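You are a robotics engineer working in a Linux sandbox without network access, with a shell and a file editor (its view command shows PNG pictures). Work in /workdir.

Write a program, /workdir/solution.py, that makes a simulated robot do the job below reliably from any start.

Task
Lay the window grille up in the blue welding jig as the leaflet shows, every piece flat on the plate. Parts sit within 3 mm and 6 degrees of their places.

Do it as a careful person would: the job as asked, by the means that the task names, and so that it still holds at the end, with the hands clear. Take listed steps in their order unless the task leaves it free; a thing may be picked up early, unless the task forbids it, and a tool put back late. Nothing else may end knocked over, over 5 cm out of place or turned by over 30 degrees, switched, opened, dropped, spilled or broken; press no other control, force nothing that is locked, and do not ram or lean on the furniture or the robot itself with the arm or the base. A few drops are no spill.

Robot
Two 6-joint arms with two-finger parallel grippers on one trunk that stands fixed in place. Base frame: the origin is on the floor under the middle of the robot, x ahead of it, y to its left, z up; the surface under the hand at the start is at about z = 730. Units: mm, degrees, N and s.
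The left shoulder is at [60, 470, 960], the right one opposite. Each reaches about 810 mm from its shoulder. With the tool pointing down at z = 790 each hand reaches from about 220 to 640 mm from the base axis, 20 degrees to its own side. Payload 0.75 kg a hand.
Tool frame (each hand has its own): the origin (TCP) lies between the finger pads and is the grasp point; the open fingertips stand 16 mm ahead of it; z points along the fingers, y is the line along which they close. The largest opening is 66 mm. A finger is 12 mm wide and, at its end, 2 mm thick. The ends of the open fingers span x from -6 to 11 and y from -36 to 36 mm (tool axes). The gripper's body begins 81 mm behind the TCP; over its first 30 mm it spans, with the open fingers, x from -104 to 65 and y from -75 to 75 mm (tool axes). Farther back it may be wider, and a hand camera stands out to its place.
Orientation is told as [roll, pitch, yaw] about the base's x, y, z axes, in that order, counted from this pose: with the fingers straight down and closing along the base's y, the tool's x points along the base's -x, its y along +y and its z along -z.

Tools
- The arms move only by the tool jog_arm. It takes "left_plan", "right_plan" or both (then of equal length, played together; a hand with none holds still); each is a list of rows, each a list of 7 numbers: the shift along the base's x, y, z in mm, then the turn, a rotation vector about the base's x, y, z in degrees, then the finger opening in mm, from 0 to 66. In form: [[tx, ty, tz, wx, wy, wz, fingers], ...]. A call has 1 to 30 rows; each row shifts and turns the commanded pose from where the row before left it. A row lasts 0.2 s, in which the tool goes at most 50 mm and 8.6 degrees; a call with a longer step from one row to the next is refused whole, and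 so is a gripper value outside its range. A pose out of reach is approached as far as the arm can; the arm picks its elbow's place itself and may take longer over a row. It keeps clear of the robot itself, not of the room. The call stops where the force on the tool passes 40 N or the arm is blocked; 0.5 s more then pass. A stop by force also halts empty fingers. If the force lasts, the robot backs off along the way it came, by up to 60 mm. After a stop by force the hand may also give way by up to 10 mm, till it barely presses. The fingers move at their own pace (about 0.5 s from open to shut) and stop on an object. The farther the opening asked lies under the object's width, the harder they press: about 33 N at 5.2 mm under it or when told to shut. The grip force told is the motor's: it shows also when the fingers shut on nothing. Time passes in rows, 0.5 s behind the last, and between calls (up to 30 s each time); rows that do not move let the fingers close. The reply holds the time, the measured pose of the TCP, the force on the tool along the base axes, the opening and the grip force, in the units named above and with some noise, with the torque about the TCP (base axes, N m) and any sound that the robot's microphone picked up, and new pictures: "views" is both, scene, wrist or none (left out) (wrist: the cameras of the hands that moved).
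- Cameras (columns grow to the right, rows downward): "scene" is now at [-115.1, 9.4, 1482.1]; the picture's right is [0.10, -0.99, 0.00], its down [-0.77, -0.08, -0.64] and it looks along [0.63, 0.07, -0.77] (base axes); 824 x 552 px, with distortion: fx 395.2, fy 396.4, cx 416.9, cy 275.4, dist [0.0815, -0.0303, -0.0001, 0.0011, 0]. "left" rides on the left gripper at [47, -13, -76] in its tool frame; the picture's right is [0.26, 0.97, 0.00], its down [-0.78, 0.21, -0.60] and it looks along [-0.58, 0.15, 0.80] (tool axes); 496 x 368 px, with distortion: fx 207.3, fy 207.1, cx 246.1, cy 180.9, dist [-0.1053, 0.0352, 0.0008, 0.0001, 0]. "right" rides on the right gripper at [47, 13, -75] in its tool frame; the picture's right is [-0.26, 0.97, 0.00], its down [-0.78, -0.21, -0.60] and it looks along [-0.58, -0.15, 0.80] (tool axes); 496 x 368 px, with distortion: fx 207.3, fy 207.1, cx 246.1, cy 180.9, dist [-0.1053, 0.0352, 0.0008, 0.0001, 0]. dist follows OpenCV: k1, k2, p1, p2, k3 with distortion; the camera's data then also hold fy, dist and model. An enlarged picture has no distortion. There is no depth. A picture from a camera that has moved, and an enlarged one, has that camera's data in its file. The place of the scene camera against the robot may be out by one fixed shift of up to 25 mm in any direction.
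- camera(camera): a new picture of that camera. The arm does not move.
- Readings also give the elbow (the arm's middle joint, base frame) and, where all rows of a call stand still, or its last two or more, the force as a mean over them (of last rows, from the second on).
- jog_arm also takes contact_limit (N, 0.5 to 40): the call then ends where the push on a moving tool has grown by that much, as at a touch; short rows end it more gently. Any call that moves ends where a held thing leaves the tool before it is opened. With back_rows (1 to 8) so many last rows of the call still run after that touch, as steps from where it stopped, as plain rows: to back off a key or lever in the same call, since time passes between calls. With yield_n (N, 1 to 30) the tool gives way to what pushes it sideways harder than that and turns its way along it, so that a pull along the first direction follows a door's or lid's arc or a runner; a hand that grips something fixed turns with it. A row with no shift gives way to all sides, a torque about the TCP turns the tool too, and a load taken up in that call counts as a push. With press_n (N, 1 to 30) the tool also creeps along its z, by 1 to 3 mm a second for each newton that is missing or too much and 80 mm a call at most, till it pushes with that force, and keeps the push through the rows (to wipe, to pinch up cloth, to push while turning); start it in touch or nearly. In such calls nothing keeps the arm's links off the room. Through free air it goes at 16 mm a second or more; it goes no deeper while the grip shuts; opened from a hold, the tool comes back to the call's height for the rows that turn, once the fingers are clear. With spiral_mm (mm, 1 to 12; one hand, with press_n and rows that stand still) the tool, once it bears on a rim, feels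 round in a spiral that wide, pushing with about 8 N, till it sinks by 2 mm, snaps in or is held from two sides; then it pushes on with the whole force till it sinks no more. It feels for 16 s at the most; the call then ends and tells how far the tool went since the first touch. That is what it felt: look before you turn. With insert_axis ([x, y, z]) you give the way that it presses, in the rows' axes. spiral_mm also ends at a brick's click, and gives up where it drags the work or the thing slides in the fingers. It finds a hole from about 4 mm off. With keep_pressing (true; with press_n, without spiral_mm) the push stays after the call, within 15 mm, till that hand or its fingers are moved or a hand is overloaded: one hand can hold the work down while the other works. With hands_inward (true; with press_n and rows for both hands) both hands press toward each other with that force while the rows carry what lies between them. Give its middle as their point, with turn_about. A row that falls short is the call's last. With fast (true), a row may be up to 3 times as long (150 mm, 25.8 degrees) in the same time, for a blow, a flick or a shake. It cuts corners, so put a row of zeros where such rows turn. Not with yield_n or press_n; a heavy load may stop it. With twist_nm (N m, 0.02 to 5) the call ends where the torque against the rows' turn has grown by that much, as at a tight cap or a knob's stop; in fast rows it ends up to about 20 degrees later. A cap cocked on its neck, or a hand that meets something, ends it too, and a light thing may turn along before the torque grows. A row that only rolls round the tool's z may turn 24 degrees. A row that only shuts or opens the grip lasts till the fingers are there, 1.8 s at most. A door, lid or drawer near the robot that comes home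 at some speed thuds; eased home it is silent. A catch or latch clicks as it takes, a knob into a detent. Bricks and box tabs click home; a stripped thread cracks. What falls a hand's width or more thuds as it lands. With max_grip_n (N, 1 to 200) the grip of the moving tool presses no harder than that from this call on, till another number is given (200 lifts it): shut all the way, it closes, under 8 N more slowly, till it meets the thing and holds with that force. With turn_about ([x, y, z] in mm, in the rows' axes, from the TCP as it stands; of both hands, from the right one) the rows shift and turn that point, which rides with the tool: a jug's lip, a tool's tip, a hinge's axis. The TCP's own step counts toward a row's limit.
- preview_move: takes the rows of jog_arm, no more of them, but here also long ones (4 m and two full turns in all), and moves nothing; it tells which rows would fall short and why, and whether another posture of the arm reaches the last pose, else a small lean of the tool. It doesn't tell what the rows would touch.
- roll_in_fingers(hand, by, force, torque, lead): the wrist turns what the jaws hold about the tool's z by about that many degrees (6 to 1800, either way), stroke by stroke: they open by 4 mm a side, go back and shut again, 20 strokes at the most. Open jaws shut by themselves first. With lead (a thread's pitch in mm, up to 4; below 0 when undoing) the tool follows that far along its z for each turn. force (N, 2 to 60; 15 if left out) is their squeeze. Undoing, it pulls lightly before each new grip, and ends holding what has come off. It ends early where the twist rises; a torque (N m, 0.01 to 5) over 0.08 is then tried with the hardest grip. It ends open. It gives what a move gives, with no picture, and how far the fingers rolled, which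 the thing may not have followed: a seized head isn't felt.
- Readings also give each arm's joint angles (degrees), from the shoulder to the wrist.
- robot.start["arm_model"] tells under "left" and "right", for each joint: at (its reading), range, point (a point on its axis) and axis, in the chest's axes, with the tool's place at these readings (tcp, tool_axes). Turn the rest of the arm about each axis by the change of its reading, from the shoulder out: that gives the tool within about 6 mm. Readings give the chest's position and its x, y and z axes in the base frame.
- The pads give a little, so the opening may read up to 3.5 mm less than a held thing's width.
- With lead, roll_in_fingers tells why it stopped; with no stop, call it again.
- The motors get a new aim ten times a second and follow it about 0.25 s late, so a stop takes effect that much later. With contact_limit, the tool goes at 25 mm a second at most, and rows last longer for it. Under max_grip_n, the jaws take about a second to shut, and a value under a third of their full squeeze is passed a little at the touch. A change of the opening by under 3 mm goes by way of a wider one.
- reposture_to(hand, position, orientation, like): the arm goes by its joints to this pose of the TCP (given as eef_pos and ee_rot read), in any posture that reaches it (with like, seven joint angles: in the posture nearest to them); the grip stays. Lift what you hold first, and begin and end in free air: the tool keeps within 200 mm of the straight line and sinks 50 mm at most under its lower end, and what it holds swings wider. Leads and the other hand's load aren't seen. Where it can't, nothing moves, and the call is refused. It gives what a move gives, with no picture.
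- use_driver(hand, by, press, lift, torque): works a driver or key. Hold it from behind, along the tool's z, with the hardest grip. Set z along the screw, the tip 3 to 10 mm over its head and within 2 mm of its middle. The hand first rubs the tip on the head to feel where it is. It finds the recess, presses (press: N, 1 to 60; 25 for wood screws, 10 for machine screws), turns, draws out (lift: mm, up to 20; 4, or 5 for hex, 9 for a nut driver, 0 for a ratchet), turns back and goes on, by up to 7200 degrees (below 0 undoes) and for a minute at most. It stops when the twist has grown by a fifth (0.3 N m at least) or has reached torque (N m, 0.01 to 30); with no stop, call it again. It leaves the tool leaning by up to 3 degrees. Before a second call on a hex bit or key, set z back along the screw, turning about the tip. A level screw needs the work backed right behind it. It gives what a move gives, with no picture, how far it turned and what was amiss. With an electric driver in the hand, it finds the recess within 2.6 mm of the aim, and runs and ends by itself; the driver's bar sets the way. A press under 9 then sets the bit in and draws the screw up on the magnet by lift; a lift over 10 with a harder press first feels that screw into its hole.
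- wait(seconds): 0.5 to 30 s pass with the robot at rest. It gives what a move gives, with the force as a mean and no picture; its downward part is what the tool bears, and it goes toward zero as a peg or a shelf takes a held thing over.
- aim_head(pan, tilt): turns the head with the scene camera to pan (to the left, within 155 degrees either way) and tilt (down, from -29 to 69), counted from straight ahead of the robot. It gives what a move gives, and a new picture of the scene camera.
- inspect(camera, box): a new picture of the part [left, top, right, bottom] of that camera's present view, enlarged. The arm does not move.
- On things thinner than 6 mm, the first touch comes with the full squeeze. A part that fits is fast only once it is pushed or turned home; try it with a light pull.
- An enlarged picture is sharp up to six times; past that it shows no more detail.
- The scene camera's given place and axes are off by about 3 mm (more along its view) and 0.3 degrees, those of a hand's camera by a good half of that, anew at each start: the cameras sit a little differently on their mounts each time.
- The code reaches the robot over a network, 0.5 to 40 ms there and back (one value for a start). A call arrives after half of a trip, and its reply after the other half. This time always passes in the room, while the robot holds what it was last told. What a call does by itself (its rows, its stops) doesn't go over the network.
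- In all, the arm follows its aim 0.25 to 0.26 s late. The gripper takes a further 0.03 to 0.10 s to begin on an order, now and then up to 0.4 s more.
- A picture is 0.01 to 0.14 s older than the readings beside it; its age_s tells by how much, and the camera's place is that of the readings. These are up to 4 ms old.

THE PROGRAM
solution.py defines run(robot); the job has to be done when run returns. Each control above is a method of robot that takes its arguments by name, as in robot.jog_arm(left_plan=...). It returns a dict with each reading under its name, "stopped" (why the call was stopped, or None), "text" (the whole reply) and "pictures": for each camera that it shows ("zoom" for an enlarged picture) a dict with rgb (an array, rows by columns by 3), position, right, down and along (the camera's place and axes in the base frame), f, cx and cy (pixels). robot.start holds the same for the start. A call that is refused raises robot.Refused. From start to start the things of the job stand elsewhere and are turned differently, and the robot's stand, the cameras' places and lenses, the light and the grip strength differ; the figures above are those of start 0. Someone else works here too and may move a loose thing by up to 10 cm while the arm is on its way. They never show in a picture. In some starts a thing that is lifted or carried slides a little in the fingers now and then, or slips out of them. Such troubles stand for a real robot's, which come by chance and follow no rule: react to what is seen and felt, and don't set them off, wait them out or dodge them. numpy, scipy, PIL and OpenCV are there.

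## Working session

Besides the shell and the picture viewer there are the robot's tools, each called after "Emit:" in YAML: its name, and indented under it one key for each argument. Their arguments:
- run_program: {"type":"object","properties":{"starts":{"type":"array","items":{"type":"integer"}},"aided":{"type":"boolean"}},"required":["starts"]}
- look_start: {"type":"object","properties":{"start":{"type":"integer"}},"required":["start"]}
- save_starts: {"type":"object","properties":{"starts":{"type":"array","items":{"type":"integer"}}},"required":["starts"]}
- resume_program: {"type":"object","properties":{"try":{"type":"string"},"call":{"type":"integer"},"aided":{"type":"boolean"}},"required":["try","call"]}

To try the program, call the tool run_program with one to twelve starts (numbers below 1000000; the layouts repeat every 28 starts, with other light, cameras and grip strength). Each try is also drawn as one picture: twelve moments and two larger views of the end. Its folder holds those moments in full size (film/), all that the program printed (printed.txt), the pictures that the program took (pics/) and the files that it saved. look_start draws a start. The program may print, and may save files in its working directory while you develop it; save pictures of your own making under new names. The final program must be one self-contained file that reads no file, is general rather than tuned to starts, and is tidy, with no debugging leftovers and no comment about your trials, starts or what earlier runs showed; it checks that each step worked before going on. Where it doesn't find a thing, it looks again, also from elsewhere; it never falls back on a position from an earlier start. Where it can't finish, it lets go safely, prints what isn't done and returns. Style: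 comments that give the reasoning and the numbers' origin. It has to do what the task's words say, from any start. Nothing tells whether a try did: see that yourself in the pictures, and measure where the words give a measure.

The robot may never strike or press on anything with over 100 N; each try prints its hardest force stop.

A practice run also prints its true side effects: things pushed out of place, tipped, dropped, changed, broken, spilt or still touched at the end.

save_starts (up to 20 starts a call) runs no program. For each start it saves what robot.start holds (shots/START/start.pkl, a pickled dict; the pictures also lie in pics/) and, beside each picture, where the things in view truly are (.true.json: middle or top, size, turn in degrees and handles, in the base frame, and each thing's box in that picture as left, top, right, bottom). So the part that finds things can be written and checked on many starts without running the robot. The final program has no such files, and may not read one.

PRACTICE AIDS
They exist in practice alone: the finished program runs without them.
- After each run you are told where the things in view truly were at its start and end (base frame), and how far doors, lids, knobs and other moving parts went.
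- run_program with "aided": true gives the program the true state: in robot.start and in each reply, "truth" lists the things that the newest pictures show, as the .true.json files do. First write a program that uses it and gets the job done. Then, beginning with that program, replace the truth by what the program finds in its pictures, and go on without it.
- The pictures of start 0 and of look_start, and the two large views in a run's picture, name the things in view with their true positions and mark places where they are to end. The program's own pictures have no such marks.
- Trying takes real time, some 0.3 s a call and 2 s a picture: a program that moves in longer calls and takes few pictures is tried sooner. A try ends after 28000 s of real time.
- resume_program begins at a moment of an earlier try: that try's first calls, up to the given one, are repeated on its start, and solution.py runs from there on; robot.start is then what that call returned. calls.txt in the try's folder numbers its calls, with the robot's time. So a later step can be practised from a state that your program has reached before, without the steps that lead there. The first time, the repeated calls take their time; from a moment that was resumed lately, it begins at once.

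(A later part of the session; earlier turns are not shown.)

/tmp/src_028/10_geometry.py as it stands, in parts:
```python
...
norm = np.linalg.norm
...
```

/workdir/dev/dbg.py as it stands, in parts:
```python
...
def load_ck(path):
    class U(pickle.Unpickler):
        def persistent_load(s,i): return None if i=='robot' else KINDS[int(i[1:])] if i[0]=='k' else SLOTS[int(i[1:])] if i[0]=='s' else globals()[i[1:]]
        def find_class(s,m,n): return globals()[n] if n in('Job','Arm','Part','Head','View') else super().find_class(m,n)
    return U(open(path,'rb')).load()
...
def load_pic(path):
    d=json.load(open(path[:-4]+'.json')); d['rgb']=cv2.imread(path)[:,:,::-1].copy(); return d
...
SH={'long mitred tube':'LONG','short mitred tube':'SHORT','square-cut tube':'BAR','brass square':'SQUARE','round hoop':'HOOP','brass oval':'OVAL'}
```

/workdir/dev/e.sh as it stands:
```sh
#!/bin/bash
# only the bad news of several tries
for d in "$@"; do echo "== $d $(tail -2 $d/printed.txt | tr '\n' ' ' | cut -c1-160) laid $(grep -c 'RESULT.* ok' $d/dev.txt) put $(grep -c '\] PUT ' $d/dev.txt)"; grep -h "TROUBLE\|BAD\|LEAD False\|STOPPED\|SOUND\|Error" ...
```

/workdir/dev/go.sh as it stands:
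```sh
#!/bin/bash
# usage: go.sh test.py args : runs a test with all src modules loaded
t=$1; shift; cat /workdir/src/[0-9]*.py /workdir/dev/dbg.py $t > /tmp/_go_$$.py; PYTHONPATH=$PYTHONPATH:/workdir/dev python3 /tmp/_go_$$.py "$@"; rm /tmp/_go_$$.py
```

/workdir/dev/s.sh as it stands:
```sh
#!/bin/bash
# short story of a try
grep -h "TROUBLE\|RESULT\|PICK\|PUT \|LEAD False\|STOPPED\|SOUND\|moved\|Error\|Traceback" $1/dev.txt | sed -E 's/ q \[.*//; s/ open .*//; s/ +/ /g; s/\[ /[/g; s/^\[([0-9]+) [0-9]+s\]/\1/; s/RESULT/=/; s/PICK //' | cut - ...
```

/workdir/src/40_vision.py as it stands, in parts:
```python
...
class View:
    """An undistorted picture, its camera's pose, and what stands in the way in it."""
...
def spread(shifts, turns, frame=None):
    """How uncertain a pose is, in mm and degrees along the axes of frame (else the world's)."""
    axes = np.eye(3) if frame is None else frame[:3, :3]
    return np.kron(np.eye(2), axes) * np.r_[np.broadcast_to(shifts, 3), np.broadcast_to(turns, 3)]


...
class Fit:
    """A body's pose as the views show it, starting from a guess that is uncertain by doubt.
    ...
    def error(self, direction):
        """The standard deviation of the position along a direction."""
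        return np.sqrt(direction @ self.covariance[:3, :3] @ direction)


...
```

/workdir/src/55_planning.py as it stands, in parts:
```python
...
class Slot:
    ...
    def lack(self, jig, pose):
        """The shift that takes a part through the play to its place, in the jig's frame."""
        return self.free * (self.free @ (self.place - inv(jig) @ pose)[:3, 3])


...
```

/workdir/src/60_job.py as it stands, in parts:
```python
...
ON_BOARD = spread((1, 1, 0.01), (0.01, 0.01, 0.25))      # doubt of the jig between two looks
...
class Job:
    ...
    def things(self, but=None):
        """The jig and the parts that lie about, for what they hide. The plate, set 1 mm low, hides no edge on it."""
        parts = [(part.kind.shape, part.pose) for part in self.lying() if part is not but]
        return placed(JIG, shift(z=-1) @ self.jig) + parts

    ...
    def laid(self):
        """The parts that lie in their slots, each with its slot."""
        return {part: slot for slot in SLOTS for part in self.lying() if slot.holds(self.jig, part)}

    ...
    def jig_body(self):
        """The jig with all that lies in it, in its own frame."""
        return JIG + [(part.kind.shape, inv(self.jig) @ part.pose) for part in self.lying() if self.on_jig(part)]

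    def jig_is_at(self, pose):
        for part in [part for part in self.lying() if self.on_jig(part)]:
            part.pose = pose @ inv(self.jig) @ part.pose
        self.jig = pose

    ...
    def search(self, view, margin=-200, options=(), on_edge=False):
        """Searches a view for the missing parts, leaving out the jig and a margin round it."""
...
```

Emit:
run_program:
  starts: [136,114,116,117,119]

```text
start 136: the program ran to its end; ended at 1296 s after 812 calls; force stops 0; side effects: none; picture: runs/032_start136/film.png
truly, at the start (base frame, mm): welding jig middle [628.0, -105.0, 754.0], turned -89.0 degrees; long mitred tube middle [699.0, 231.0, 752.0], turned 95.0 degrees; long mitred tube middle [345.0, 152.0, 748.0], turned -105.0 degrees; short mitred tube middle [568.0, 207.0, 752.0], turned -90.0 degrees; short mitred tube middle [413.0, 207.0, 752.0], turned -90.0 degrees; square-cut tube middle [620.0, 207.0, 752.0], turned -90.0 degrees; square-cut tube middle [501.0, 300.0, 752.0], turned -66.0 degrees; round hoop middle [517.0, -484.0, 752.0], turned -142.0 degrees; round hoop middle [582.0, -321.0, 752.0], turned 152.0 degrees; round hoop middle [715.0, -348.0, 752.0], turned 110.0 degrees; round hoop middle [348.0, -412.0, 747.0], turned 73.0 degrees; brass square middle [399.0, -285.0, 752.0], turned -78.0 degrees; brass square middle [579.0, -406.0, 752.0], turned 169.0 degrees; brass oval middle [349.0, -101.0, 749.0], turned 106.0 degrees; brass oval middle [623.0, -561.0, 740.0], turned -4.0 degrees; white job board middle [563.0, -90.0, 736.0], turned -90.0 degrees
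truly, at the end (base frame, mm): welding jig middle [629.0, -105.0, 754.0], turned -89.0 degrees; long mitred tube middle [718.0, -103.0, 764.0], turned -89.0 degrees; long mitred tube middle [540.0, -108.0, 764.0], turned 91.0 degrees; short mitred tube middle [631.0, -215.0, 764.0], turned -179.0 degrees; short mitred tube middle [624.0, 4.0, 764.0], turned 1.0 degrees; square-cut tube middle [631.0, -142.0, 764.0], turned 1.0 degrees; square-cut tube middle [627.0, -69.0, 764.0], turned -179.0 degrees; round hoop middle [577.0, -180.0, 764.0], turned -140.0 degrees; round hoop middle [684.0, -177.0, 764.0], turned 177.0 degrees; round hoop middle [681.0, -31.0, 764.0], turned 168.0 degrees; round hoop middle [574.0, -34.0, 764.0], turned -39.0 degrees; brass square middle [631.0, -178.0, 764.0], turned -43.0 degrees; brass square middle [626.0, -32.0, 764.0], turned 137.0 degrees; brass oval middle [590.0, -106.0, 764.0], turned 90.0 degrees; brass oval middle [668.0, -104.0, 764.0], turned 92.0 degrees; cloth middle [402.0, -661.0, 741.0], its own corners [[429.0, -701.0, 731.0], [463.0, -602.0, 731.0], [326.0, -580.0, 731.0], [337.0, -721.0, 733.0]], 54% lying open
Trouble: the arm was stopped: stopped in row 8 (right hand): the held thing left the tool; the commanded pose is now the measured one
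Trouble: the brass oval is not under the hand
The grille is laid up.
calls 812 time 1294 real 1366

start 114: the program ran to its end; ended at 1102 s after 681 calls; force stops 0; side effects: none; picture: runs/032_start114/film.png
truly, at the start (base frame, mm): welding jig middle [578.0, 10.0, 754.0], turned -90.0 degrees; long mitred tube middle [673.0, 307.0, 752.0], turned -90.0 degrees; long mitred tube middle [330.0, 243.0, 747.0], turned 73.0 degrees; short mitred tube middle [568.0, 307.0, 752.0], turned -90.0 degrees; short mitred tube middle [425.0, 280.0, 752.0], turned -93.0 degrees; square-cut tube middle [729.0, 253.0, 752.0], turned 100.0 degrees; square-cut tube middle [476.0, 319.0, 752.0], turned 85.0 degrees; round hoop middle [378.0, -225.0, 752.0], turned 136.0 degrees; round hoop middle [607.0, -455.0, 740.0], turned -161.0 degrees; round hoop middle [526.0, -296.0, 752.0], turned -103.0 degrees; round hoop middle [721.0, -300.0, 752.0], turned -71.0 degrees; brass square middle [464.0, -364.0, 752.0], turned 109.0 degrees; brass square middle [591.0, -364.0, 752.0], turned -170.0 degrees; brass oval middle [323.0, 33.0, 740.0], turned 79.0 degrees; brass oval middle [623.0, -226.0, 752.0], turned 45.0 degrees
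truly, at the end (base frame, mm): welding jig middle [573.0, 11.0, 754.0], turned -90.0 degrees; long mitred tube middle [662.0, 11.0, 764.0], turned -90.0 degrees; long mitred tube middle [483.0, 9.0, 764.0], turned 90.0 degrees; short mitred tube middle [573.0, -99.0, 764.0], turned -180.0 degrees; short mitred tube middle [572.0, 120.0, 764.0], turned 0.0 degrees; square-cut tube middle [573.0, -26.0, 764.0], turned -180.0 degrees; square-cut tube middle [572.0, 47.0, 764.0], turned 0.0 degrees; round hoop middle [520.0, -63.0, 764.0], turned 134.0 degrees; round hoop middle [519.0, 83.0, 764.0], turned -96.0 degrees; round hoop middle [626.0, -63.0, 764.0], turned -90.0 degrees; round hoop middle [625.0, 84.0, 764.0], turned -43.0 degrees; brass square middle [573.0, -62.0, 764.0], turned 45.0 degrees; brass square middle [572.0, 83.0, 764.0], turned 136.0 degrees; brass oval middle [533.0, 11.0, 764.0], turned -90.0 degrees; brass oval middle [613.0, 10.0, 764.0], turned 90.0 degrees; cloth middle [402.0, -561.0, 741.0], its own corners [[429.0, -601.0, 731.0], [463.0, -502.0, 731.0], [326.0, -480.0, 731.0], [337.0, -621.0, 733.0]], 54% lying open
The grille is laid up.
calls 681 time 1100 real 1154

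start 116: the program ran to its end; ended at 1233 s after 757 calls; force stops 0; side effects: none; picture: runs/032_start116/film.png
truly, at the start (base frame, mm): welding jig middle [578.0, -90.0, 754.0], turned -90.0 degrees; long mitred tube middle [673.0, 207.0, 752.0], turned -90.0 degrees; long mitred tube middle [463.0, 207.0, 752.0], turned -90.0 degrees; short mitred tube middle [566.0, 235.0, 752.0], turned -97.0 degrees; short mitred tube middle [336.0, 179.0, 749.0], turned 35.0 degrees; square-cut tube middle [724.0, 196.0, 752.0], turned 90.0 degrees; square-cut tube middle [515.0, 207.0, 752.0], turned -90.0 degrees; round hoop middle [450.0, -338.0, 752.0], turned 155.0 degrees; round hoop middle [346.0, -356.0, 747.0], turned 98.0 degrees; round hoop middle [762.0, -342.0, 752.0], turned 90.0 degrees; round hoop middle [612.0, -526.0, 750.0], turned -113.0 degrees; brass square middle [369.0, -93.0, 752.0], turned -20.0 degrees; brass square middle [352.0, -428.0, 748.0], turned 62.0 degrees; brass oval middle [382.0, -194.0, 752.0], turned 123.0 degrees; brass oval middle [695.0, -436.0, 752.0], turned 100.0 degrees; white job board middle [563.0, -90.0, 736.0], turned -90.0 degrees
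truly, at the end (base frame, mm): welding jig middle [576.0, -88.0, 754.0], turned -90.0 degrees; long mitred tube middle [665.0, -90.0, 764.0], turned -90.0 degrees; long mitred tube middle [487.0, -88.0, 764.0], turned 90.0 degrees; short mitred tube middle [576.0, 21.0, 764.0], turned 0.0 degrees; short mitred tube middle [574.0, -198.0, 764.0], turned -180.0 degrees; square-cut tube middle [575.0, -125.0, 764.0], turned -180.0 degrees; square-cut tube middle [576.0, -52.0, 764.0], turned -180.0 degrees; round hoop middle [523.0, -162.0, 764.0], turned 159.0 degrees; round hoop middle [523.0, -16.0, 764.0], turned -17.0 degrees; round hoop middle [629.0, -15.0, 764.0], turned 110.0 degrees; round hoop middle [629.0, -161.0, 764.0], turned -49.0 degrees; brass square middle [575.0, -161.0, 764.0], turned 44.0 degrees; brass square middle [577.0, -15.0, 764.0], turned -42.0 degrees; brass oval middle [537.0, -88.0, 764.0], turned 89.0 degrees; brass oval middle [616.0, -88.0, 764.0], turned 91.0 degrees; cloth middle [402.0, -661.0, 741.0], its own corners [[429.0, -701.0, 731.0], [463.0, -602.0, 731.0], [326.0, -580.0, 731.0], [337.0, -721.0, 733.0]], 54% lying open
The grille is laid up.
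calls 757 time 1231 real 1261

start 117: the program ran to its end; ended at 1152 s after 691 calls; force stops 0; side effects: none; picture: runs/032_start117/film.png
truly, at the start (base frame, mm): welding jig middle [578.0, 10.0, 754.0], turned -90.0 degrees; long mitred tube middle [734.0, 261.0, 752.0], turned -93.0 degrees; long mitred tube middle [463.0, 307.0, 752.0], turned -90.0 degrees; short mitred tube middle [568.0, 307.0, 752.0], turned -90.0 degrees; short mitred tube middle [335.0, 123.0, 740.0], turned 86.0 degrees; square-cut tube middle [631.0, 352.0, 752.0], turned -70.0 degrees; square-cut tube middle [342.0, 325.0, 749.0], turned 30.0 degrees; round hoop middle [627.0, -462.0, 740.0], turned -85.0 degrees; round hoop middle [337.0, -268.0, 740.0], turned 8.0 degrees; round hoop middle [748.0, -309.0, 752.0], turned -37.0 degrees; round hoop middle [531.0, -350.0, 752.0], turned 42.0 degrees; brass square middle [437.0, -271.0, 752.0], turned 118.0 degrees; brass square middle [394.0, -355.0, 752.0], turned -144.0 degrees; brass oval middle [629.0, -223.0, 752.0], turned -27.0 degrees; brass oval middle [384.0, -94.0, 752.0], turned 141.0 degrees; white job board middle [563.0, 10.0, 736.0], turned -90.0 degrees
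truly, at the end (base frame, mm): welding jig middle [574.0, 10.0, 754.0], turned -90.0 degrees; long mitred tube middle [664.0, 9.0, 764.0], turned -90.0 degrees; long mitred tube middle [485.0, 10.0, 764.0], turned 90.0 degrees; short mitred tube middle [574.0, -100.0, 764.0], turned -180.0 degrees; short mitred tube middle [573.0, 119.0, 764.0], turned 0.0 degrees; square-cut tube middle [575.0, 47.0, 764.0], turned -180.0 degrees; square-cut tube middle [575.0, -27.0, 764.0], turned -180.0 degrees; round hoop middle [521.0, 83.0, 764.0], turned -27.0 degrees; round hoop middle [627.0, -63.0, 764.0], turned -69.0 degrees; round hoop middle [627.0, 83.0, 764.0], turned -3.0 degrees; round hoop middle [521.0, -63.0, 764.0], turned 68.0 degrees; brass square middle [574.0, -64.0, 764.0], turned 134.0 degrees; brass square middle [574.0, 83.0, 764.0], turned 135.0 degrees; brass oval middle [614.0, 10.0, 764.0], turned -90.0 degrees; brass oval middle [535.0, 10.0, 764.0], turned -91.0 degrees; cloth middle [402.0, -561.0, 741.0], its own corners [[429.0, -601.0, 731.0], [463.0, -502.0, 731.0], [326.0, -480.0, 731.0], [337.0, -621.0, 733.0]], 54% lying open
The grille is laid up.
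calls 691 time 1151 real 1135

start 119: the program ran to its end; ended at 1030 s after 657 calls; force stops 0; side effects: none; picture: runs/032_start119/film.png
truly, at the start (base frame, mm): welding jig middle [578.0, 10.0, 754.0], turned -90.0 degrees; long mitred tube middle [771.0, 306.0, 751.0], turned -170.0 degrees; long mitred tube middle [345.0, 366.0, 748.0], turned 77.0 degrees; short mitred tube middle [555.0, 189.0, 752.0], turned 177.0 degrees; short mitred tube middle [408.0, -14.0, 752.0], turned -98.0 degrees; square-cut tube middle [620.0, 307.0, 752.0], turned -90.0 degrees; square-cut tube middle [499.0, 326.0, 752.0], turned -104.0 degrees; round hoop middle [331.0, -51.0, 740.0], turned 32.0 degrees; round hoop middle [427.0, -381.0, 752.0], turned -88.0 degrees; round hoop middle [498.0, -186.0, 752.0], turned -93.0 degrees; round hoop middle [650.0, -182.0, 752.0], turned -66.0 degrees; brass square middle [391.0, -183.0, 752.0], turned -1.0 degrees; brass square middle [545.0, -306.0, 752.0], turned -7.0 degrees; brass oval middle [401.0, -279.0, 752.0], turned 79.0 degrees; brass oval middle [699.0, -359.0, 752.0], turned 66.0 degrees; white job board middle [563.0, 10.0, 736.0], turned -90.0 degrees
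truly, at the end (base frame, mm): welding jig middle [577.0, 12.0, 754.0], turned -90.0 degrees; long mitred tube middle [666.0, 12.0, 764.0], turned -90.0 degrees; long mitred tube middle [487.0, 11.0, 764.0], turned 90.0 degrees; short mitred tube middle [576.0, 121.0, 764.0], turned 0.0 degrees; short mitred tube middle [576.0, -98.0, 764.0], turned 180.0 degrees; square-cut tube middle [576.0, -25.0, 764.0], turned 0.0 degrees; square-cut tube middle [577.0, 48.0, 764.0], turned 180.0 degrees; round hoop middle [629.0, -62.0, 764.0], turned 32.0 degrees; round hoop middle [525.0, -61.0, 764.0], turned -79.0 degrees; round hoop middle [524.0, 85.0, 764.0], turned -85.0 degrees; round hoop middle [630.0, 84.0, 764.0], turned -35.0 degrees; brass square middle [577.0, -61.0, 764.0], turned 44.0 degrees; brass square middle [577.0, 85.0, 764.0], turned -45.0 degrees; brass oval middle [537.0, 12.0, 764.0], turned -89.0 degrees; brass oval middle [616.0, 12.0, 764.0], turned 92.0 degrees; cloth middle [402.0, -561.0, 741.0], its own corners [[429.0, -601.0, 731.0], [463.0, -502.0, 731.0], [326.0, -480.0, 731.0], [337.0, -621.0, 733.0]], 54% lying open
The grille is laid up.
calls 657 time 1029 real 1130
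```

```bash
cd /workdir && ls runs/032_start136 | grep -v "^f[0-9]\|^ck" ; dev/e.sh runs/032_start*; cat runs/032_start136/printed.txt | cut -c1-200
```

```text
calls.txt
dev.txt
film
film.png
lag.txt
pics
printed.txt
solution.py
== runs/032_start114 The grille is laid up. calls 681 time 1100 real 1154  laid 15 put 3

== runs/032_start116 The grille is laid up. calls 757 time 1231 real 1261  laid 15 put 6

== runs/032_start117 The grille is laid up. calls 691 time 1151 real 1135  laid 15 put 4

== runs/032_start119 The grille is laid up. calls 657 time 1029 real 1130  laid 14 put 4
390 LEAD False;
== runs/032_start136 The grille is laid up. calls 812 time 1294 real 1366  laid 16 put 6
130 STOPPED jog_arm stopped in row 8 (right hand): the held thing left the tool; the commanded pose is now the measured ;130 TROUBLE the arm was stopped: stopped in row 8 (right hand): the held thing left the tool; the commanded pose is now ;132 TROUBLE the brass oval does not show in the hand;142 TROUBLE the brass oval is not under the hand;
Trouble: the arm was stopped: stopped in row 8 (right hand): the held thing left the tool; the commanded pose is now the measured one
Trouble: the brass oval is not under the hand
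The grille is laid up.
calls 812 time 1294 real 1366
```

View /workdir/runs/032_start136/film.png

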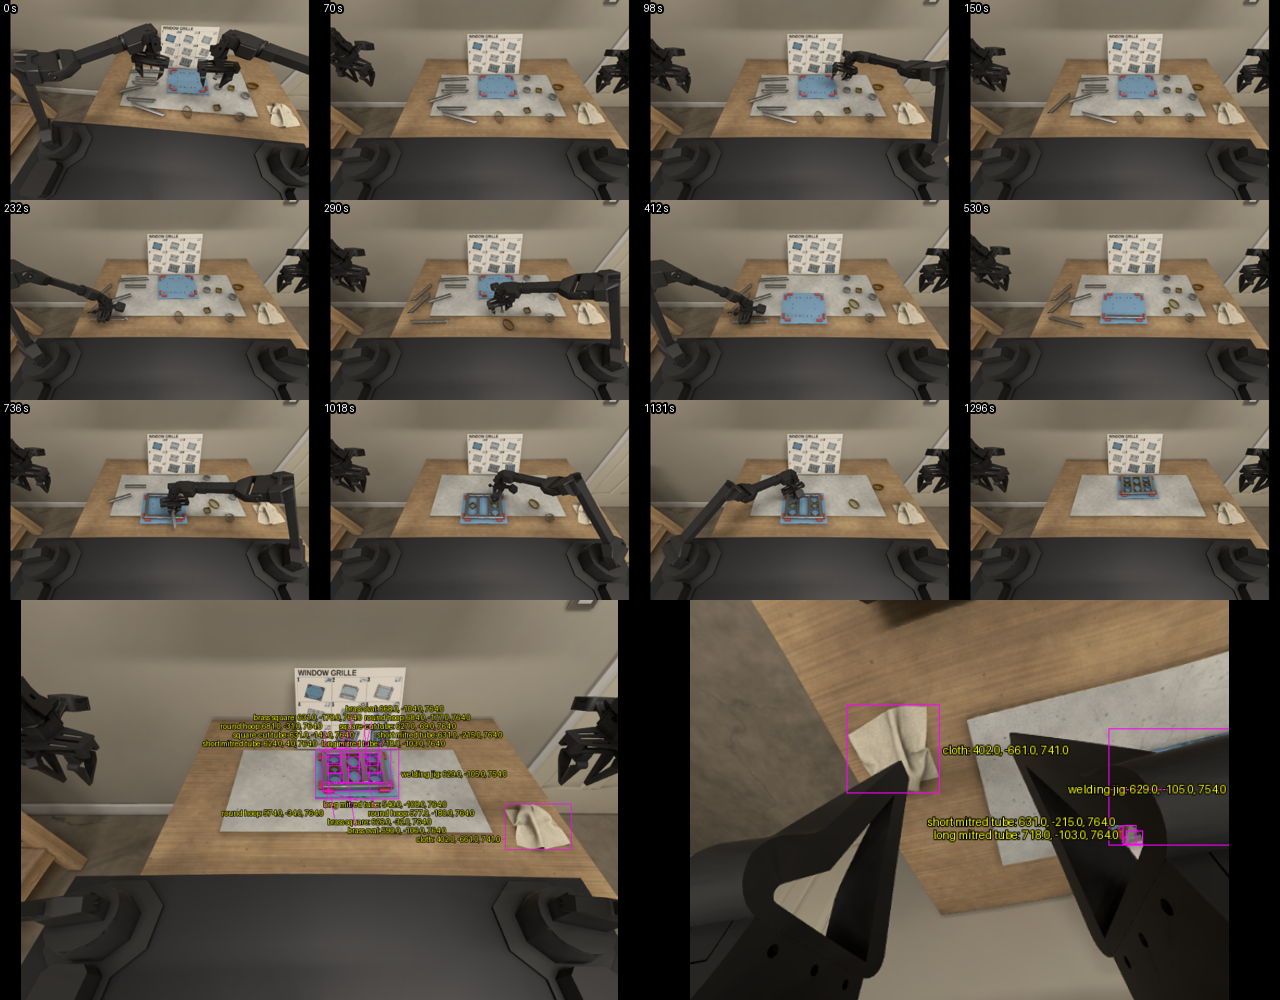

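```bash
cd /workdir && cat > dev/chk.py <<'EOF'
"""Offsets from the places, from end truth typed in as: jig x y yaw; then x y of long2 short2 bar2 hoop4 square2 oval2"""
import sys,numpy as np
P={'long':[(0,-89.5),(0,89.5)],'short':[(-109.8,0),(109.8,0)],'bar':[(-36.56,0),(36.56,0)],'hoop':[(i*73.15,j*53) for i in(-1,1) for j in(-1,1)],'sq':[(-73.15,0),(73.15,0)],'oval':[(0,-39.7),(0,39.7)]}
for line in sys.stdin:
    if not line.strip(): continue
    name,*v=line.split(); v=np.array(v,float); jig,pts=v[:3],v[3:].reshape(-1,2)
    kinds=[k for k in P for _ in P[k]]
    def loc(j):
        a=np.radians(j[2]); return (pts-j[:2])@np.array([[np.cos(a),-np.sin(a)],[np.sin(a),np.cos(a)]])
    def off(j):
        return np.array([min((l-np.array(P[k])),key=np.linalg.norm) for l,k in zip(loc(j),kinds)])
    tight=np.array([{'long':(0,1),'short':(1,0),'bar':(1,.5),'hoop':(1,0),'sq':(1,0),'oval':(1,0)}[k] for k in kinds])
    g=np.linspace(-.5,.5,11); c=[jig+(x,y,a) for x in g for y in g for a in g]
    w=np.array([np.exp(-.5*((off(j)*tight/.45)**2).sum()) for j in c]); j=w@np.array(c)/w.sum()
    o=off(j); print(name,'jig',j.round(1),' '.join('%s %.1f'%(k,np.linalg.norm(d)) for k,d in zip(kinds,o)),'| max %.1f'%np.linalg.norm(o,axis=1).max())
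EOF
python3 dev/chk.py <<'EOF'
136 629 -105 -89 718 -103 540 -108 631 -215 624 4 631 -142 627 -69 577 -180 684 -177 681 -31 574 -34 631 -178 626 -32 590 -106 668 -104
114 573 11 -90 662 11 483 9 573 -99 572 120 573 -26 572 47 520 -63 519 83 626 -63 625 84 573 -62 572 83 533 11 613 10
116 576 -88 -90 665 -90 487 -88 576 21 574 -198 575 -125 576 -52 523 -162 523 -16 629 -15 629 -161 575 -161 577 -15 537 -88 616 -88
117 574 10 -90 664 9 485 10 574 -100 573 119 575 47 575 -27 521 83 627 -63 627 83 521 -63 574 -64 574 83 614 10 535 10
119 577 12 -90 666 12 487 11 576 121 576 -98 576 -25 577 48 629 -62 525 -61 524 85 630 84 577 -61 577 85 537 12 616 12
EOF
dev/s.sh runs/032_start136 | grep -i "short\|long\|nudge"
```

```text
136 jig [ 629.  -105.3  -88.6] long 0.5 long 0.7 short 0.7 short 2.3 bar 1.1 bar 1.1 hoop 0.9 hoop 0.3 hoop 0.8 hoop 0.6 sq 0.5 sq 1.2 oval 0.7 oval 0.8 | max 2.3
114 jig [572.7  10.5 -89.9] long 0.4 long 1.4 short 0.3 short 0.6 bar 0.3 bar 0.7 hoop 0.4 hoop 0.9 hoop 0.5 hoop 0.6 sq 0.6 sq 0.9 oval 0.5 oval 0.9 | max 1.4
116 jig [575.9 -88.3 -89.7] long 2.2 long 1.0 short 0.8 short 2.5 bar 1.1 bar 0.4 hoop 0.4 hoop 0.7 hoop 0.5 hoop 0.4 sq 1.4 sq 1.5 oval 0.9 oval 0.4 | max 2.5
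117 jig [574.3   9.8 -90. ] long 0.9 long 0.2 short 0.3 short 1.5 bar 0.9 bar 0.7 hoop 0.3 hoop 0.5 hoop 0.3 hoop 0.5 sq 0.8 sq 0.3 oval 0.2 oval 0.4 | max 1.5
119 jig [576.7  11.7 -90.3] long 0.9 long 1.2 short 1.4 short 0.1 bar 0.5 bar 0.3 hoop 0.4 hoop 1.7 hoop 0.2 hoop 0.5 sq 0.9 sq 0.2 oval 0.1 oval 0.7 | max 1.7
38 left SHORT(416,198,763 y-90 t0) roll 0 lean 5 w20
59 PUT SHORT(470,418,751 y-29 t0)
68 left SHORT(571,197,764 y-90 t0) roll 0 lean 5 w20
87 PUT SHORT(569,430,751 y-29 t0)
97 left LONG(347,144,760 y-106 t15) roll 0 lean 5 w20
113 PUT LONG(324,321,751 y-89 t0)
215 left LONG(325,323,752 y-89 t0) roll 0 lean 5 w20
253 = LONG ok [0.8 0.1 -0.5] [0.8 -0.2 -0.7]
253 RAKE left LONG(700,220,765 y94 t1) slant 33 pull [-57.2 0.0] tip [87.6 -32.9 -0.3]
271 left LONG(673,220,763 y109 t0) roll 0 lean -35 w20
291 PUT LONG(320,337,751 y74 t0)
301 left LONG(323,338,751 y74 t0) roll 0 lean 25 w20
343 = LONG ok [0.3 0.0 -0.2] [0.3 0.1 -0.2]
343 left SHORT(471,418,752 y-28 t0) roll 0 lean 5 w20
384 = SHORT ok [0.4 0.0 0.0] [0.1 -0.4 -0.1]
384 left SHORT(572,431,752 y-30 t0) roll 0 lean 5 w20
401 PUT SHORT(273,-26,751 y-91 t0)
417 = closer LONG ok [2.2 0.1 0.6]
417 right SHORT(272,-30,752 y-91 t0) roll 0 lean 5 w20
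451 = SHORT ok [0.7 0.1 -0.1] [0.3 -0.6 -0.2]
689 NUDGE HOOP [73.2 -53.0] [-0.0 -2.1 -0.0]
706 = nudged HOOP ok [0.9 0.0 0.0] [0.0 0.4 0.0]
```

```bash
cd /workdir && dev/s.sh runs/032_start116 | grep -i "= short\|= long\|nudge\|closer"; for r in runs/032_start*; do echo $r; tail -8 $r/calls.txt | cut -c1-120 | tail -2; ls $r/pics | tail -2; ls $r/ck* | sort -V | tail -1; done; cat src/50_arm.py
```

```text
241 = LONG ok [0.8 0.0 -0.5] [-0.7 -0.4 -0.7]
299 = LONG ok [0.4 0.2 -0.1] [0.1 -0.3 -0.4]
336 = SHORT ok [0.1 0.1 -0.1] [0.1 0.1 -0.3]
398 = SHORT ok [0.1 0.1 -0.3] [0.0 0.1 -0.4]
592 NUDGE HOOP [-73.2 -53.0] [-0.0 -2.3 -0.0]
606 = nudged HOOP ok [1.2 0.0 -0.0] [0.0 0.6 0.0]
runs/032_start114
680 1099.9 s inspect
681 1101.8 s inspect
727_zoom.json
727_zoom.png
runs/032_start114/ck648.pkl
runs/032_start116
756 1231.0 s inspect
757 1232.7 s inspect
806_zoom.json
806_zoom.png
runs/032_start116/ck724.pkl
runs/032_start117
690 1150.9 s inspect
691 1152.3 s inspect
739_zoom.json
739_zoom.png
runs/032_start117/ck658.pkl
runs/032_start119
656 1029.0 s inspect
657 1030.3 s inspect
701_zoom.json
701_zoom.png
runs/032_start119/ck625.pkl
runs/032_start136
811 1294.2 s inspect
812 1295.7 s inspect
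863_zoom.json
863_zoom.png
runs/032_start136/ck774.pkl


# ----------------------------------------------------------------------------------------------
# An arm. Its readings are some degrees off, so it learns its errors from pictures of the jig, and
# its joints stick, so its commands are given ahead of where it is to go.
# ----------------------------------------------------------------------------------------------

class Trouble(Exception):
    """A step did not go as planned, and the bench has to be looked at again."""


# A joint comes to rest SAG + BAND short of its command when it was rising, and SAG - BAND when it
# was falling. Both were measured by moving each joint to and fro; the shoulder's grow with the
# reach and are given for half a metre.
SAG = np.array([0, -1.33, -0.52, -0.1, 0, 0.05])
BAND = np.array([0.28, 0.8, 0.42, 0.15, 0.15, 0.2])
# How large the errors may be: six joint zeros and the shoulder's flex for each metre of reach, in
# degrees, and the scene camera's shift against the robot in mm.
ERRORS = np.array([1.5, 1.5, 1.5, 2.5, 2.5, 2.5, 2.0, 10, 10, 12])
HAND_BOX = [70, 0, 426, 264]             # the part of a hand's picture that lies round the fingertips
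OPEN = 66.0


def reach_of(q):
    """How far out from the shoulder the wrist stands, in metres."""
    return (UPPER_ARM * np.sin(np.radians(q[..., 1])) + FOREARM * np.sin(np.radians(q[..., 1] + q[..., 2]))) / 1000


def friction(q):
    """SAG and BAND in a posture."""
    return np.array([SAG, BAND]) * [1, 2 * reach_of(q), 1, 1, 1, 1]


def about_point(doubt, point, pose):
    """A doubt whose turns are about this point, as the doubt of the pose."""
    lever = np.eye(6)
    lever[:3, 3:] = np.radians(np.cross(np.eye(3), pose[:3, 3] - point)).T
    return lever @ doubt


class Arm:
    def __init__(self, robot, side):
        self.robot, self.side = robot, side
        self.errors, self.covariance = np.zeros(len(ERRORS)), np.diag(ERRORS ** 2)
        self.calibrated = False
        self.read(robot.start)
        self.told_mount = self.mount = inv(self.reading) @ given_pose(robot.start["pictures"][side])
        self.command, self.opening, self.slack, self.extra = None, OPEN, np.zeros(6), 0
        self.astray = True                   # whether the command is only roughly known, as after a stop
        self.part = self.grasp = None        # what the hand holds, and the tool's pose in that part's frame

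    def read(self, reply):
        self.reading = shift(*reply[self.side + "_eef_pos"])
        angles = Rotation.from_euler("xyz", reply[self.side + "_ee_rot"], degrees=True)
        self.reading[:3, :3] = angles.as_matrix() @ DOWN[:3, :3]
        self.width, self.angles = reply[self.side + "_gripper_width"], list(reply[self.side + "_joint angles"])

    # ---- Where the arm is

    @property
    def q(self):
        return joints(self.side, self.reading)

    @property
    def pose(self):
        return self.truly(self.q)

    @staticmethod
    def bent(q, errors):
        """How far the joints truly lie from the angles q that they read."""
        return errors[:6] + np.multiply.outer(reach_of(q) - 0.5, errors[6] * np.eye(6)[1])

    def truly(self, q, errors=None):
        """The tool's pose, in the scene camera's world, when the joints read q."""
        errors = self.errors if errors is None else errors
        return shift(*errors[7:]) @ forward(self.side, q + self.bent(q, errors))

    def solve(self, poses):
        """The reverse of truly()."""
        q = joints(self.side, shift(*-self.errors[7:]) @ poses)
        return np.where(q[..., 2:3] > 0, q - self.bent(q - self.errors[:6], self.errors), q)

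    def body(self):
        """Forearm and hand, for what they hide."""
        q = self.q
        upper = turn(z=q[0]) @ turn(y=q[1])
        elbow = shift(*(SHOULDERS[self.side] + self.errors[7:])) @ upper @ shift(z=UPPER_ARM) @ turn(y=q[2] - 90)
        return [(LINK, elbow)] + placed(finger_body(self.width) + [(PALM, np.eye(4))], self.pose)

    # ---- What its camera shows

    def picture(self):
        picture = self.robot.inspect(camera=self.side, box=HAND_BOX)["pictures"]["zoom"]
        self.reading = given_pose(picture) @ inv(self.told_mount)          # the arm creeps while it waits
        return picture

    def view(self, picture, q):
        tool = self.truly(q)
        view = View(picture, tool @ self.mount, placed(finger_body(self.width), tool))
        view.q = q
        return view

    def look(self):
        picture = self.picture()
        return self.view(picture, self.q)

    def fit_mount(self, pictures):
        """The camera's place on the hand, which is told up to 3 mm wrong, from the open fingers.

        The fingers are what stays dark in all of several pictures.
        """
        grey = cv2.GaussianBlur(np.max([p["rgb"].mean(2) for p in pictures], 0), (0, 0), 0.7).astype(np.uint8)
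        level = cv2.threshold(grey, 0, 255, cv2.THRESH_OTSU)[0]
        outline = np.dstack([100 + 100 * np.clip(2 * grey.astype(float) / level - 1.5, 0, 1)] * 3)
        view = View(dict(pictures[0], rgb=outline), self.told_mount)
        fit = Fit(finger_body(OPEN, BLADES), np.eye(4), spread(2, 0.03), [view])
        if fit.support > 0.45:
            self.mount = inv(fit.pose) @ self.told_mount

    def slopes(self, q, pose):
        """How each error moves the pose at which the camera shows a thing."""
        told = self.truly(q)
        return np.array([gap(pose, told @ inv(self.truly(q, self.errors + 0.01 * step)) @ pose)
                         for step in np.eye(len(ERRORS))]).T / 0.01

    def doubt(self, q, pose):
        """How far from its pose the camera may show a thing; 0.8 mm and 0.12 degrees cannot be learnt."""
        slopes, play = self.slopes(q, pose), about_point(spread(0.8, 0.12), self.truly(q)[:3, 3], pose)
        return np.linalg.cholesky(slopes @ self.covariance @ slopes.T + play @ play.T)

    def learn(self, view, body, pose):
        """Corrects the errors by a view of a body whose pose is known, as a Kalman filter does.

        Gives the body's pose as this arm now sees it, or None if the view does not show it.
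        """
        doubt = self.doubt(view.q, pose)
        fit, vague = Fit(body, pose, doubt, [view]), norm(doubt[:3]) > 8
        for _ in range(12 if vague else 1):
            if fit.support > 0.62:
                break
            other = Fit(body, nudged(pose, 0.8 * doubt @ RANDOM.normal(size=6)), 0.6 * doubt, [view])
            other = Fit(body, other.pose, 0.5 * doubt, [view], search=False)
            fit = max(fit, other, key=worth)
        if fit.support < (0.5 if vague else 0.4) or fit.seen < 100:
            return None
        before = doubt @ doubt.T
        gain = self.covariance @ self.slopes(view.q, pose).T @ inv(before)
        local = inv(view.pose) @ fit.pose
        self.errors = self.errors + gain @ gap(pose, fit.pose)
        self.covariance = self.covariance - gain @ (before - fit.covariance) @ gain.T
        moved = self.truly(view.q) @ self.mount @ inv(view.pose)
        view.pose, view.cover = moved @ view.pose, placed(view.cover, moved)
        return view.pose @ local

    # ---- How it moves

    def rows(self, path, afresh=False):
        """Rows that take the joints through a path of angles.

        A joint that turns back is first led across its band. Of the lag that friction does not explain,
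        about half lasts from one short move to the next; after a touch or over a long way none: afresh.
        """
        last, rows = self.q, []
        lag = joints(self.side, self.command) - last
        sag, band = friction(last)
        if afresh:
            self.slack = np.clip(lag - sag, -band, band)
        self.extra = 0 if afresh else 0.4 * self.extra + 0.6 * (lag - sag - self.slack)
        for q in path:
            sag, band = friction(q)
            self.slack, last = np.clip(self.slack + 12 * (q - last), -band, band), q
            step = gap(self.command, forward(self.side, q + sag + self.slack + self.extra))
            count = int(max(norm(step[:3]) / 48, norm(step[3:]) / 8.2)) + 1
            step = np.r_[(step[:3] / count).round(1), (step[3:] / count).round(2)]     # as the robot rounds them
            for _ in range(count):
                rows.append([*step.tolist(), self.opening])
                self.command = nudged(self.command, step)
        return rows

    def line(self, *goals, pace=6):
        """Joint angles along straight ways through poses, at pace mm or a third as many degrees a row."""
        poses = []
        for start, goal in zip((self.pose,) + goals, goals):
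            way = gap(start, goal)
            count = int(max(norm(way[:3]), 3 * norm(way[3:])) / pace) + 1
            poses += [*scattered(start, np.outer(np.arange(1, count + 1) / count, way))] + [goal] * (len(goals) > 1)
        path = self.solve(np.array(poses))
        if leeway(path[-1]) < -8:
            raise Trouble("a pose is out of reach")
        return path

    def slide(self, *goals, pace=6):
        """A short, fine move. A shoulder that turns back loses its way by some millimetres, so where
        it would have to rise by a trifle it stays, and the other joints make up for it."""
        path = self.line(*goals, pace=pace)
        rise = np.maximum.accumulate(np.r_[self.q[1], path[:, 1]])[1:] - path[:, 1]
        if self.slack[1] > 0 and 0 < rise.max() < 0.8:
            tip = self.truly(path[-1] + np.r_[np.zeros((1, 6)), 0.01 * np.eye(6)]) @ shift(*TIP)
            effects = np.array([gap(tip[0], pose) * [1, 1, 0.5, 1, 1, 2] for pose in tip[1:]]).T
            amends = np.linalg.lstsq(np.delete(effects, 1, 1), -effects[:, 1], rcond=None)[0]
            path += np.outer(rise, np.insert(amends, 1, 1))
        play({self: self.rows(path)})

    def miss(self, goal):
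        """What the fingertips still lack to a pose."""
        return gap(self.pose @ shift(*TIP), goal @ shift(*TIP))

    def pressing(self):
        """How many mm deeper the command lies than friction explains; each is worth about a newton."""
        sag, band = friction(self.q)
        lag = joints(self.side, self.command) - self.q - sag
        return -self.miss(self.truly(self.q + lag - np.clip(lag, -band, band)))[2]

    def home_in(self, goal, lowest):
        """Comes over a pose exactly, in steps that each sink a little, down to lowest mm over it."""
        for _ in range(5):
            miss = self.miss(goal)
            if norm(miss[:2]) < 0.7 and norm(miss[3:]) < 0.8:
                break
            self.slide(shift(z=max(-miss[2] - 3, lowest)) @ goal)

    def sink(self, goal):
        """Comes down on a pose. A long move ends some millimetres astray, so a short one follows it."""
        if self.miss(goal)[2] < -8:
            self.slide(shift(z=5) @ goal)
        self.slide(goal, pace=3)

    def lowest(self, poses):
        """The height of the lowest point of hand and load at each pose."""
        points = np.concatenate([carry(place, shape.points) for shape, place in finger_body(OPEN)] + [PALM.points])
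        if self.part is not None:
            points = np.r_[points, carry(inv(self.grasp), self.part.kind.shape.points)]
        return carry(poses, points)[..., 2].min(-1)

    def over(self, pose, z):
        """The pose raised till nothing of hand and load lies below z."""
        return shift(z=max(z - self.lowest(pose), 0)) @ pose

    def rise(self, z):
        """Straight up. The shoulder's band is crossed first, or the elbow would dip the hand."""
        goal = self.over(self.pose, z)
        if goal[2, 3] > self.pose[2, 3] + 6:
            play({self: self.rows(np.r_[[self.q - 0.15 * np.eye(6)[1]], self.line(goal, pace=12)], afresh=True)})

    def travel(self, goal, z):
        """Goes joint by joint to a pose, with hand and load above z till it comes down on it."""
        self.rise(z)
        top = self.over(shift(z=12) @ goal, z)
        start, end = self.q, self.solve(top)
        if leeway(end) < -8:
            raise Trouble("a pose is out of reach")
        # At 20 degrees a second, with a soft start and end, a load does not swing in the fingers.
        share = np.linspace(0, 1, int(abs(end - start).max() / 4) + 4)[1:]
        share = share - np.sin(2 * np.pi * share) / (4 * np.pi)
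        poses = self.truly(start + np.outer(share, end - start))
        poses[:, 2, 3] += np.maximum(z - self.lowest(poses), 0)
        down = scattered(top, np.outer([0, 0.4, 0.7, 1, 1], gap(top, goal)))
        play({self: self.rows(self.solve(np.r_[poses, down]), afresh=True)})

    def fingers(self, opening):
        """Opens or shuts the hand in three steps, so that it does not flick a part away."""
        steps = np.linspace(np.clip(self.width, 0, OPEN), opening, 4)[1:].round(1)
        self.opening = float(steps[-1])
        play({self: [[0] * 6 + [float(step)] for step in steps]})

    def take_command(self, pose):
        """Goes to a pose as the robot reads it. That is the one way to know the command for sure."""
        angles = Rotation.from_matrix(pose[:3, :3] @ DOWN[:3, :3].T).as_euler("xyz", degrees=True).round(1)
        self.command, self.astray = shift(*pose[:3, 3].round(1)), False
        self.command[:3, :3] = Rotation.from_euler("xyz", angles, degrees=True).as_matrix() @ DOWN[:3, :3]
        self.read(self.robot.reposture_to(hand=self.side, position=self.command[:3, 3].tolist(),
                                          orientation=angles.tolist(), like=self.angles))


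def play(plans):
    """Runs the rows of one arm, or of both together."""
    length = max(map(len, plans.values()))
    plans = {arm: rows + [[0] * 6 + [arm.opening]] * (length - len(rows)) for arm, rows in plans.items()}
    for i in range(0, length, 30):
        reply = next(iter(plans)).robot.jog_arm(
            views="none", **{arm.side + "_plan": rows[i:i + 30] for arm, rows in plans.items()})
        for arm in plans:
            arm.read(reply)
        if reply["stopped"] or "out of reach" in reply["text"]:
            for arm in plans:
                arm.command, arm.astray = forward(arm.side, arm.q + friction(arm.q)[0]), True
            raise Trouble("the arm was stopped: " + str(reply["stopped"] or "out of reach"))
```

```bash
cd /workdir && cat > dev/t16.py <<'EOF'
import re
for run in sys.argv[1:]:
    ck=max(glob.glob(run+'/ck*.pkl'),key=lambda f:int(re.search(r'ck(\d+)',f)[1])); n=int(re.search(r'ck(\d+)',ck)[1])
    pics=sorted(glob.glob(run+'/pics/*_zoom.png'),key=lambda f:int(os.path.basename(f).split('_')[0]))
    j=load_ck(ck); print(run,ck)
    scene=[f for f in pics[-40:] if abs(load_pic(f)['position'][2]-1480)<80]
    before=scene[-8]
    for name,f,jig in (('before',before,j.jig),('after',pics[-1],j.home)):
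        j.jig_is_at(jig)
        v=View(load_pic(f),j.head.pose)
        for k in (4,1):
            fit=Fit(j.jig_body(),j.jig,k*ON_BOARD,[v]); j.jig_is_at(fit.pose)
        out=[]
        for part,slot in j.laid().items():
            v.cover=j.things(but=part); r=[]
            if not part.kind.is_mitred: continue
            for _ in range(2):
                g=Fit(part.kind.body,part.pose,spread((1.5,1.5,0.3),(0.1,0.1,1.5)),[v]); r.append(slot.lack(j.jig,g.pose).sum())
            out.append('%s %s mem %.1f now %s sd %.1f s%.2f'%(SH[part.kind.name],slot.place[:2,3].round(),slot.lack(j.jig,part.pose).sum(),np.array(r),g.error(j.jig[:3,:3]@slot.free),g.support))
        print(' ',name,'s%.2f'%fit.support,os.path.basename(f)); print('    '+'\n    '.join(out))
EOF
dev/go.sh dev/t16.py runs/032_start136 runs/032_start116 runs/032_start114 runs/032_start117 runs/032_start119
```

```text
runs/032_start136 runs/032_start136/ck774.pkl
  before s0.64 824_zoom.png
    LONG [  0.00 -90.00] mem -0.3 now [-0.31 -0.17] sd 0.8 s0.88
    LONG [  0.00  90.00] mem 2.0 now [ 1.01  1.01] sd 0.2 s0.83
    SHORT [-110.00    0.00] mem 0.6 now [ 0.74  1.06] sd 0.6 s0.58
    SHORT [ 110.00    0.00] mem 0.4 now [-2.08 -2.08] sd 0.3 s0.77
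  after s0.62 863_zoom.png
    LONG [  0.00 -90.00] mem -0.3 now [-0.26 -0.32] sd 0.6 s0.59
    LONG [  0.00  90.00] mem 2.0 now [ 0.89  0.94] sd 0.2 s0.81
    SHORT [-110.00    0.00] mem 0.6 now [ 0.11  0.13] sd 0.5 s0.68
    SHORT [ 110.00    0.00] mem 0.4 now [-2.06 -2.05] sd 0.4 s0.79
runs/032_start116 runs/032_start116/ck724.pkl
  before s0.61 773_zoom.png
    LONG [  0.00 -90.00] mem -0.1 now [ 1.00  1.23] sd 0.2 s0.88
    LONG [  0.00  90.00] mem 0.7 now [-0.72 -0.72] sd 0.3 s0.81
    SHORT [-110.00    0.00] mem -0.1 now [-0.11 -0.11] sd 0.5 s0.75
    SHORT [ 110.00    0.00] mem -0.1 now [-0.43 -0.43] sd 0.4 s0.77
  after s0.60 806_zoom.png
    LONG [  0.00 -90.00] mem -0.1 now [ 0.65  0.65] sd 0.4 s0.82
    LONG [  0.00  90.00] mem 0.7 now [-0.75 -0.75] sd 0.3 s0.84
    SHORT [-110.00    0.00] mem -0.1 now [-0.03 -0.04] sd 0.6 s0.66
    SHORT [ 110.00    0.00] mem -0.1 now [-0.22 -0.22] sd 0.5 s0.80
runs/032_start114 runs/032_start114/ck648.pkl
  before s0.61 694_zoom.png
    LONG [  0.00 -90.00] mem -0.1 now [-0.08 -0.08] sd 1.5 s0.87
    LONG [  0.00  90.00] mem -0.5 now [-0.60 -0.60] sd 0.2 s0.70
    SHORT [-110.00    0.00] mem -0.0 now [-0.46 -0.44] sd 0.5 s0.62
    SHORT [ 110.00    0.00] mem 0.0 now [-0.61 -0.62] sd 0.5 s0.76
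  after s0.61 727_zoom.png
    LONG [  0.00 -90.00] mem -0.1 now [ 0.14  0.14] sd 0.7 s0.83
    LONG [  0.00  90.00] mem -0.5 now [ 0.28  0.28] sd 0.3 s0.81
    SHORT [-110.00    0.00] mem -0.0 now [-0.44 -0.49] sd 0.5 s0.66
    SHORT [ 110.00    0.00] mem 0.0 now [-0.57 -0.57] sd 0.5 s0.73
runs/032_start117 runs/032_start117/ck658.pkl
  before s0.66 705_zoom.png
    LONG [  0.00 -90.00] mem 0.9 now [ 1.02  1.02] sd 0.3 s0.90
    LONG [  0.00  90.00] mem -0.9 now [ 0.04  0.04] sd 0.4 s0.70
    SHORT [-110.00    0.00] mem -0.1 now [-1.05 -1.05] sd 0.5 s0.71
    SHORT [ 110.00    0.00] mem -1.3 now [-1.27 -1.28] sd 0.4 s0.79
  after s0.65 739_zoom.png
    LONG [  0.00 -90.00] mem 0.9 now [ 0.42  0.79] sd 0.3 s0.80
    LONG [  0.00  90.00] mem -0.9 now [-0.08 -0.08] sd 0.4 s0.74
    SHORT [-110.00    0.00] mem -0.1 now [-1.18 -0.27] sd 0.6 s0.65
    SHORT [ 110.00    0.00] mem -1.3 now [-1.00 -1.00] sd 0.5 s0.72
runs/032_start119 runs/032_start119/ck625.pkl
  before s0.62 668_zoom.png
    LONG [  0.00 -90.00] mem -0.9 now [-0.24 -0.24] sd 0.5 s0.90
    LONG [  0.00  90.00] mem 0.5 now [ 0.33  0.28] sd 0.4 s0.75
    SHORT [-110.00    0.00] mem 0.3 now [-0.36 -0.36] sd 0.5 s0.76
    SHORT [ 110.00    0.00] mem -0.2 now [-0.30 -0.30] sd 0.4 s0.75
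  after s0.64 701_zoom.png
    LONG [  0.00 -90.00] mem -0.9 now [-0.61 -0.65] sd 0.4 s0.87
    LONG [  0.00  90.00] mem 0.5 now [ 0.31  0.31] sd 0.4 s0.84
    SHORT [-110.00    0.00] mem 0.3 now [-0.11 -0.11] sd 0.5 s0.69
    SHORT [ 110.00    0.00] mem -0.2 now [-1.79 -0.36] sd 1.2 s0.69
```

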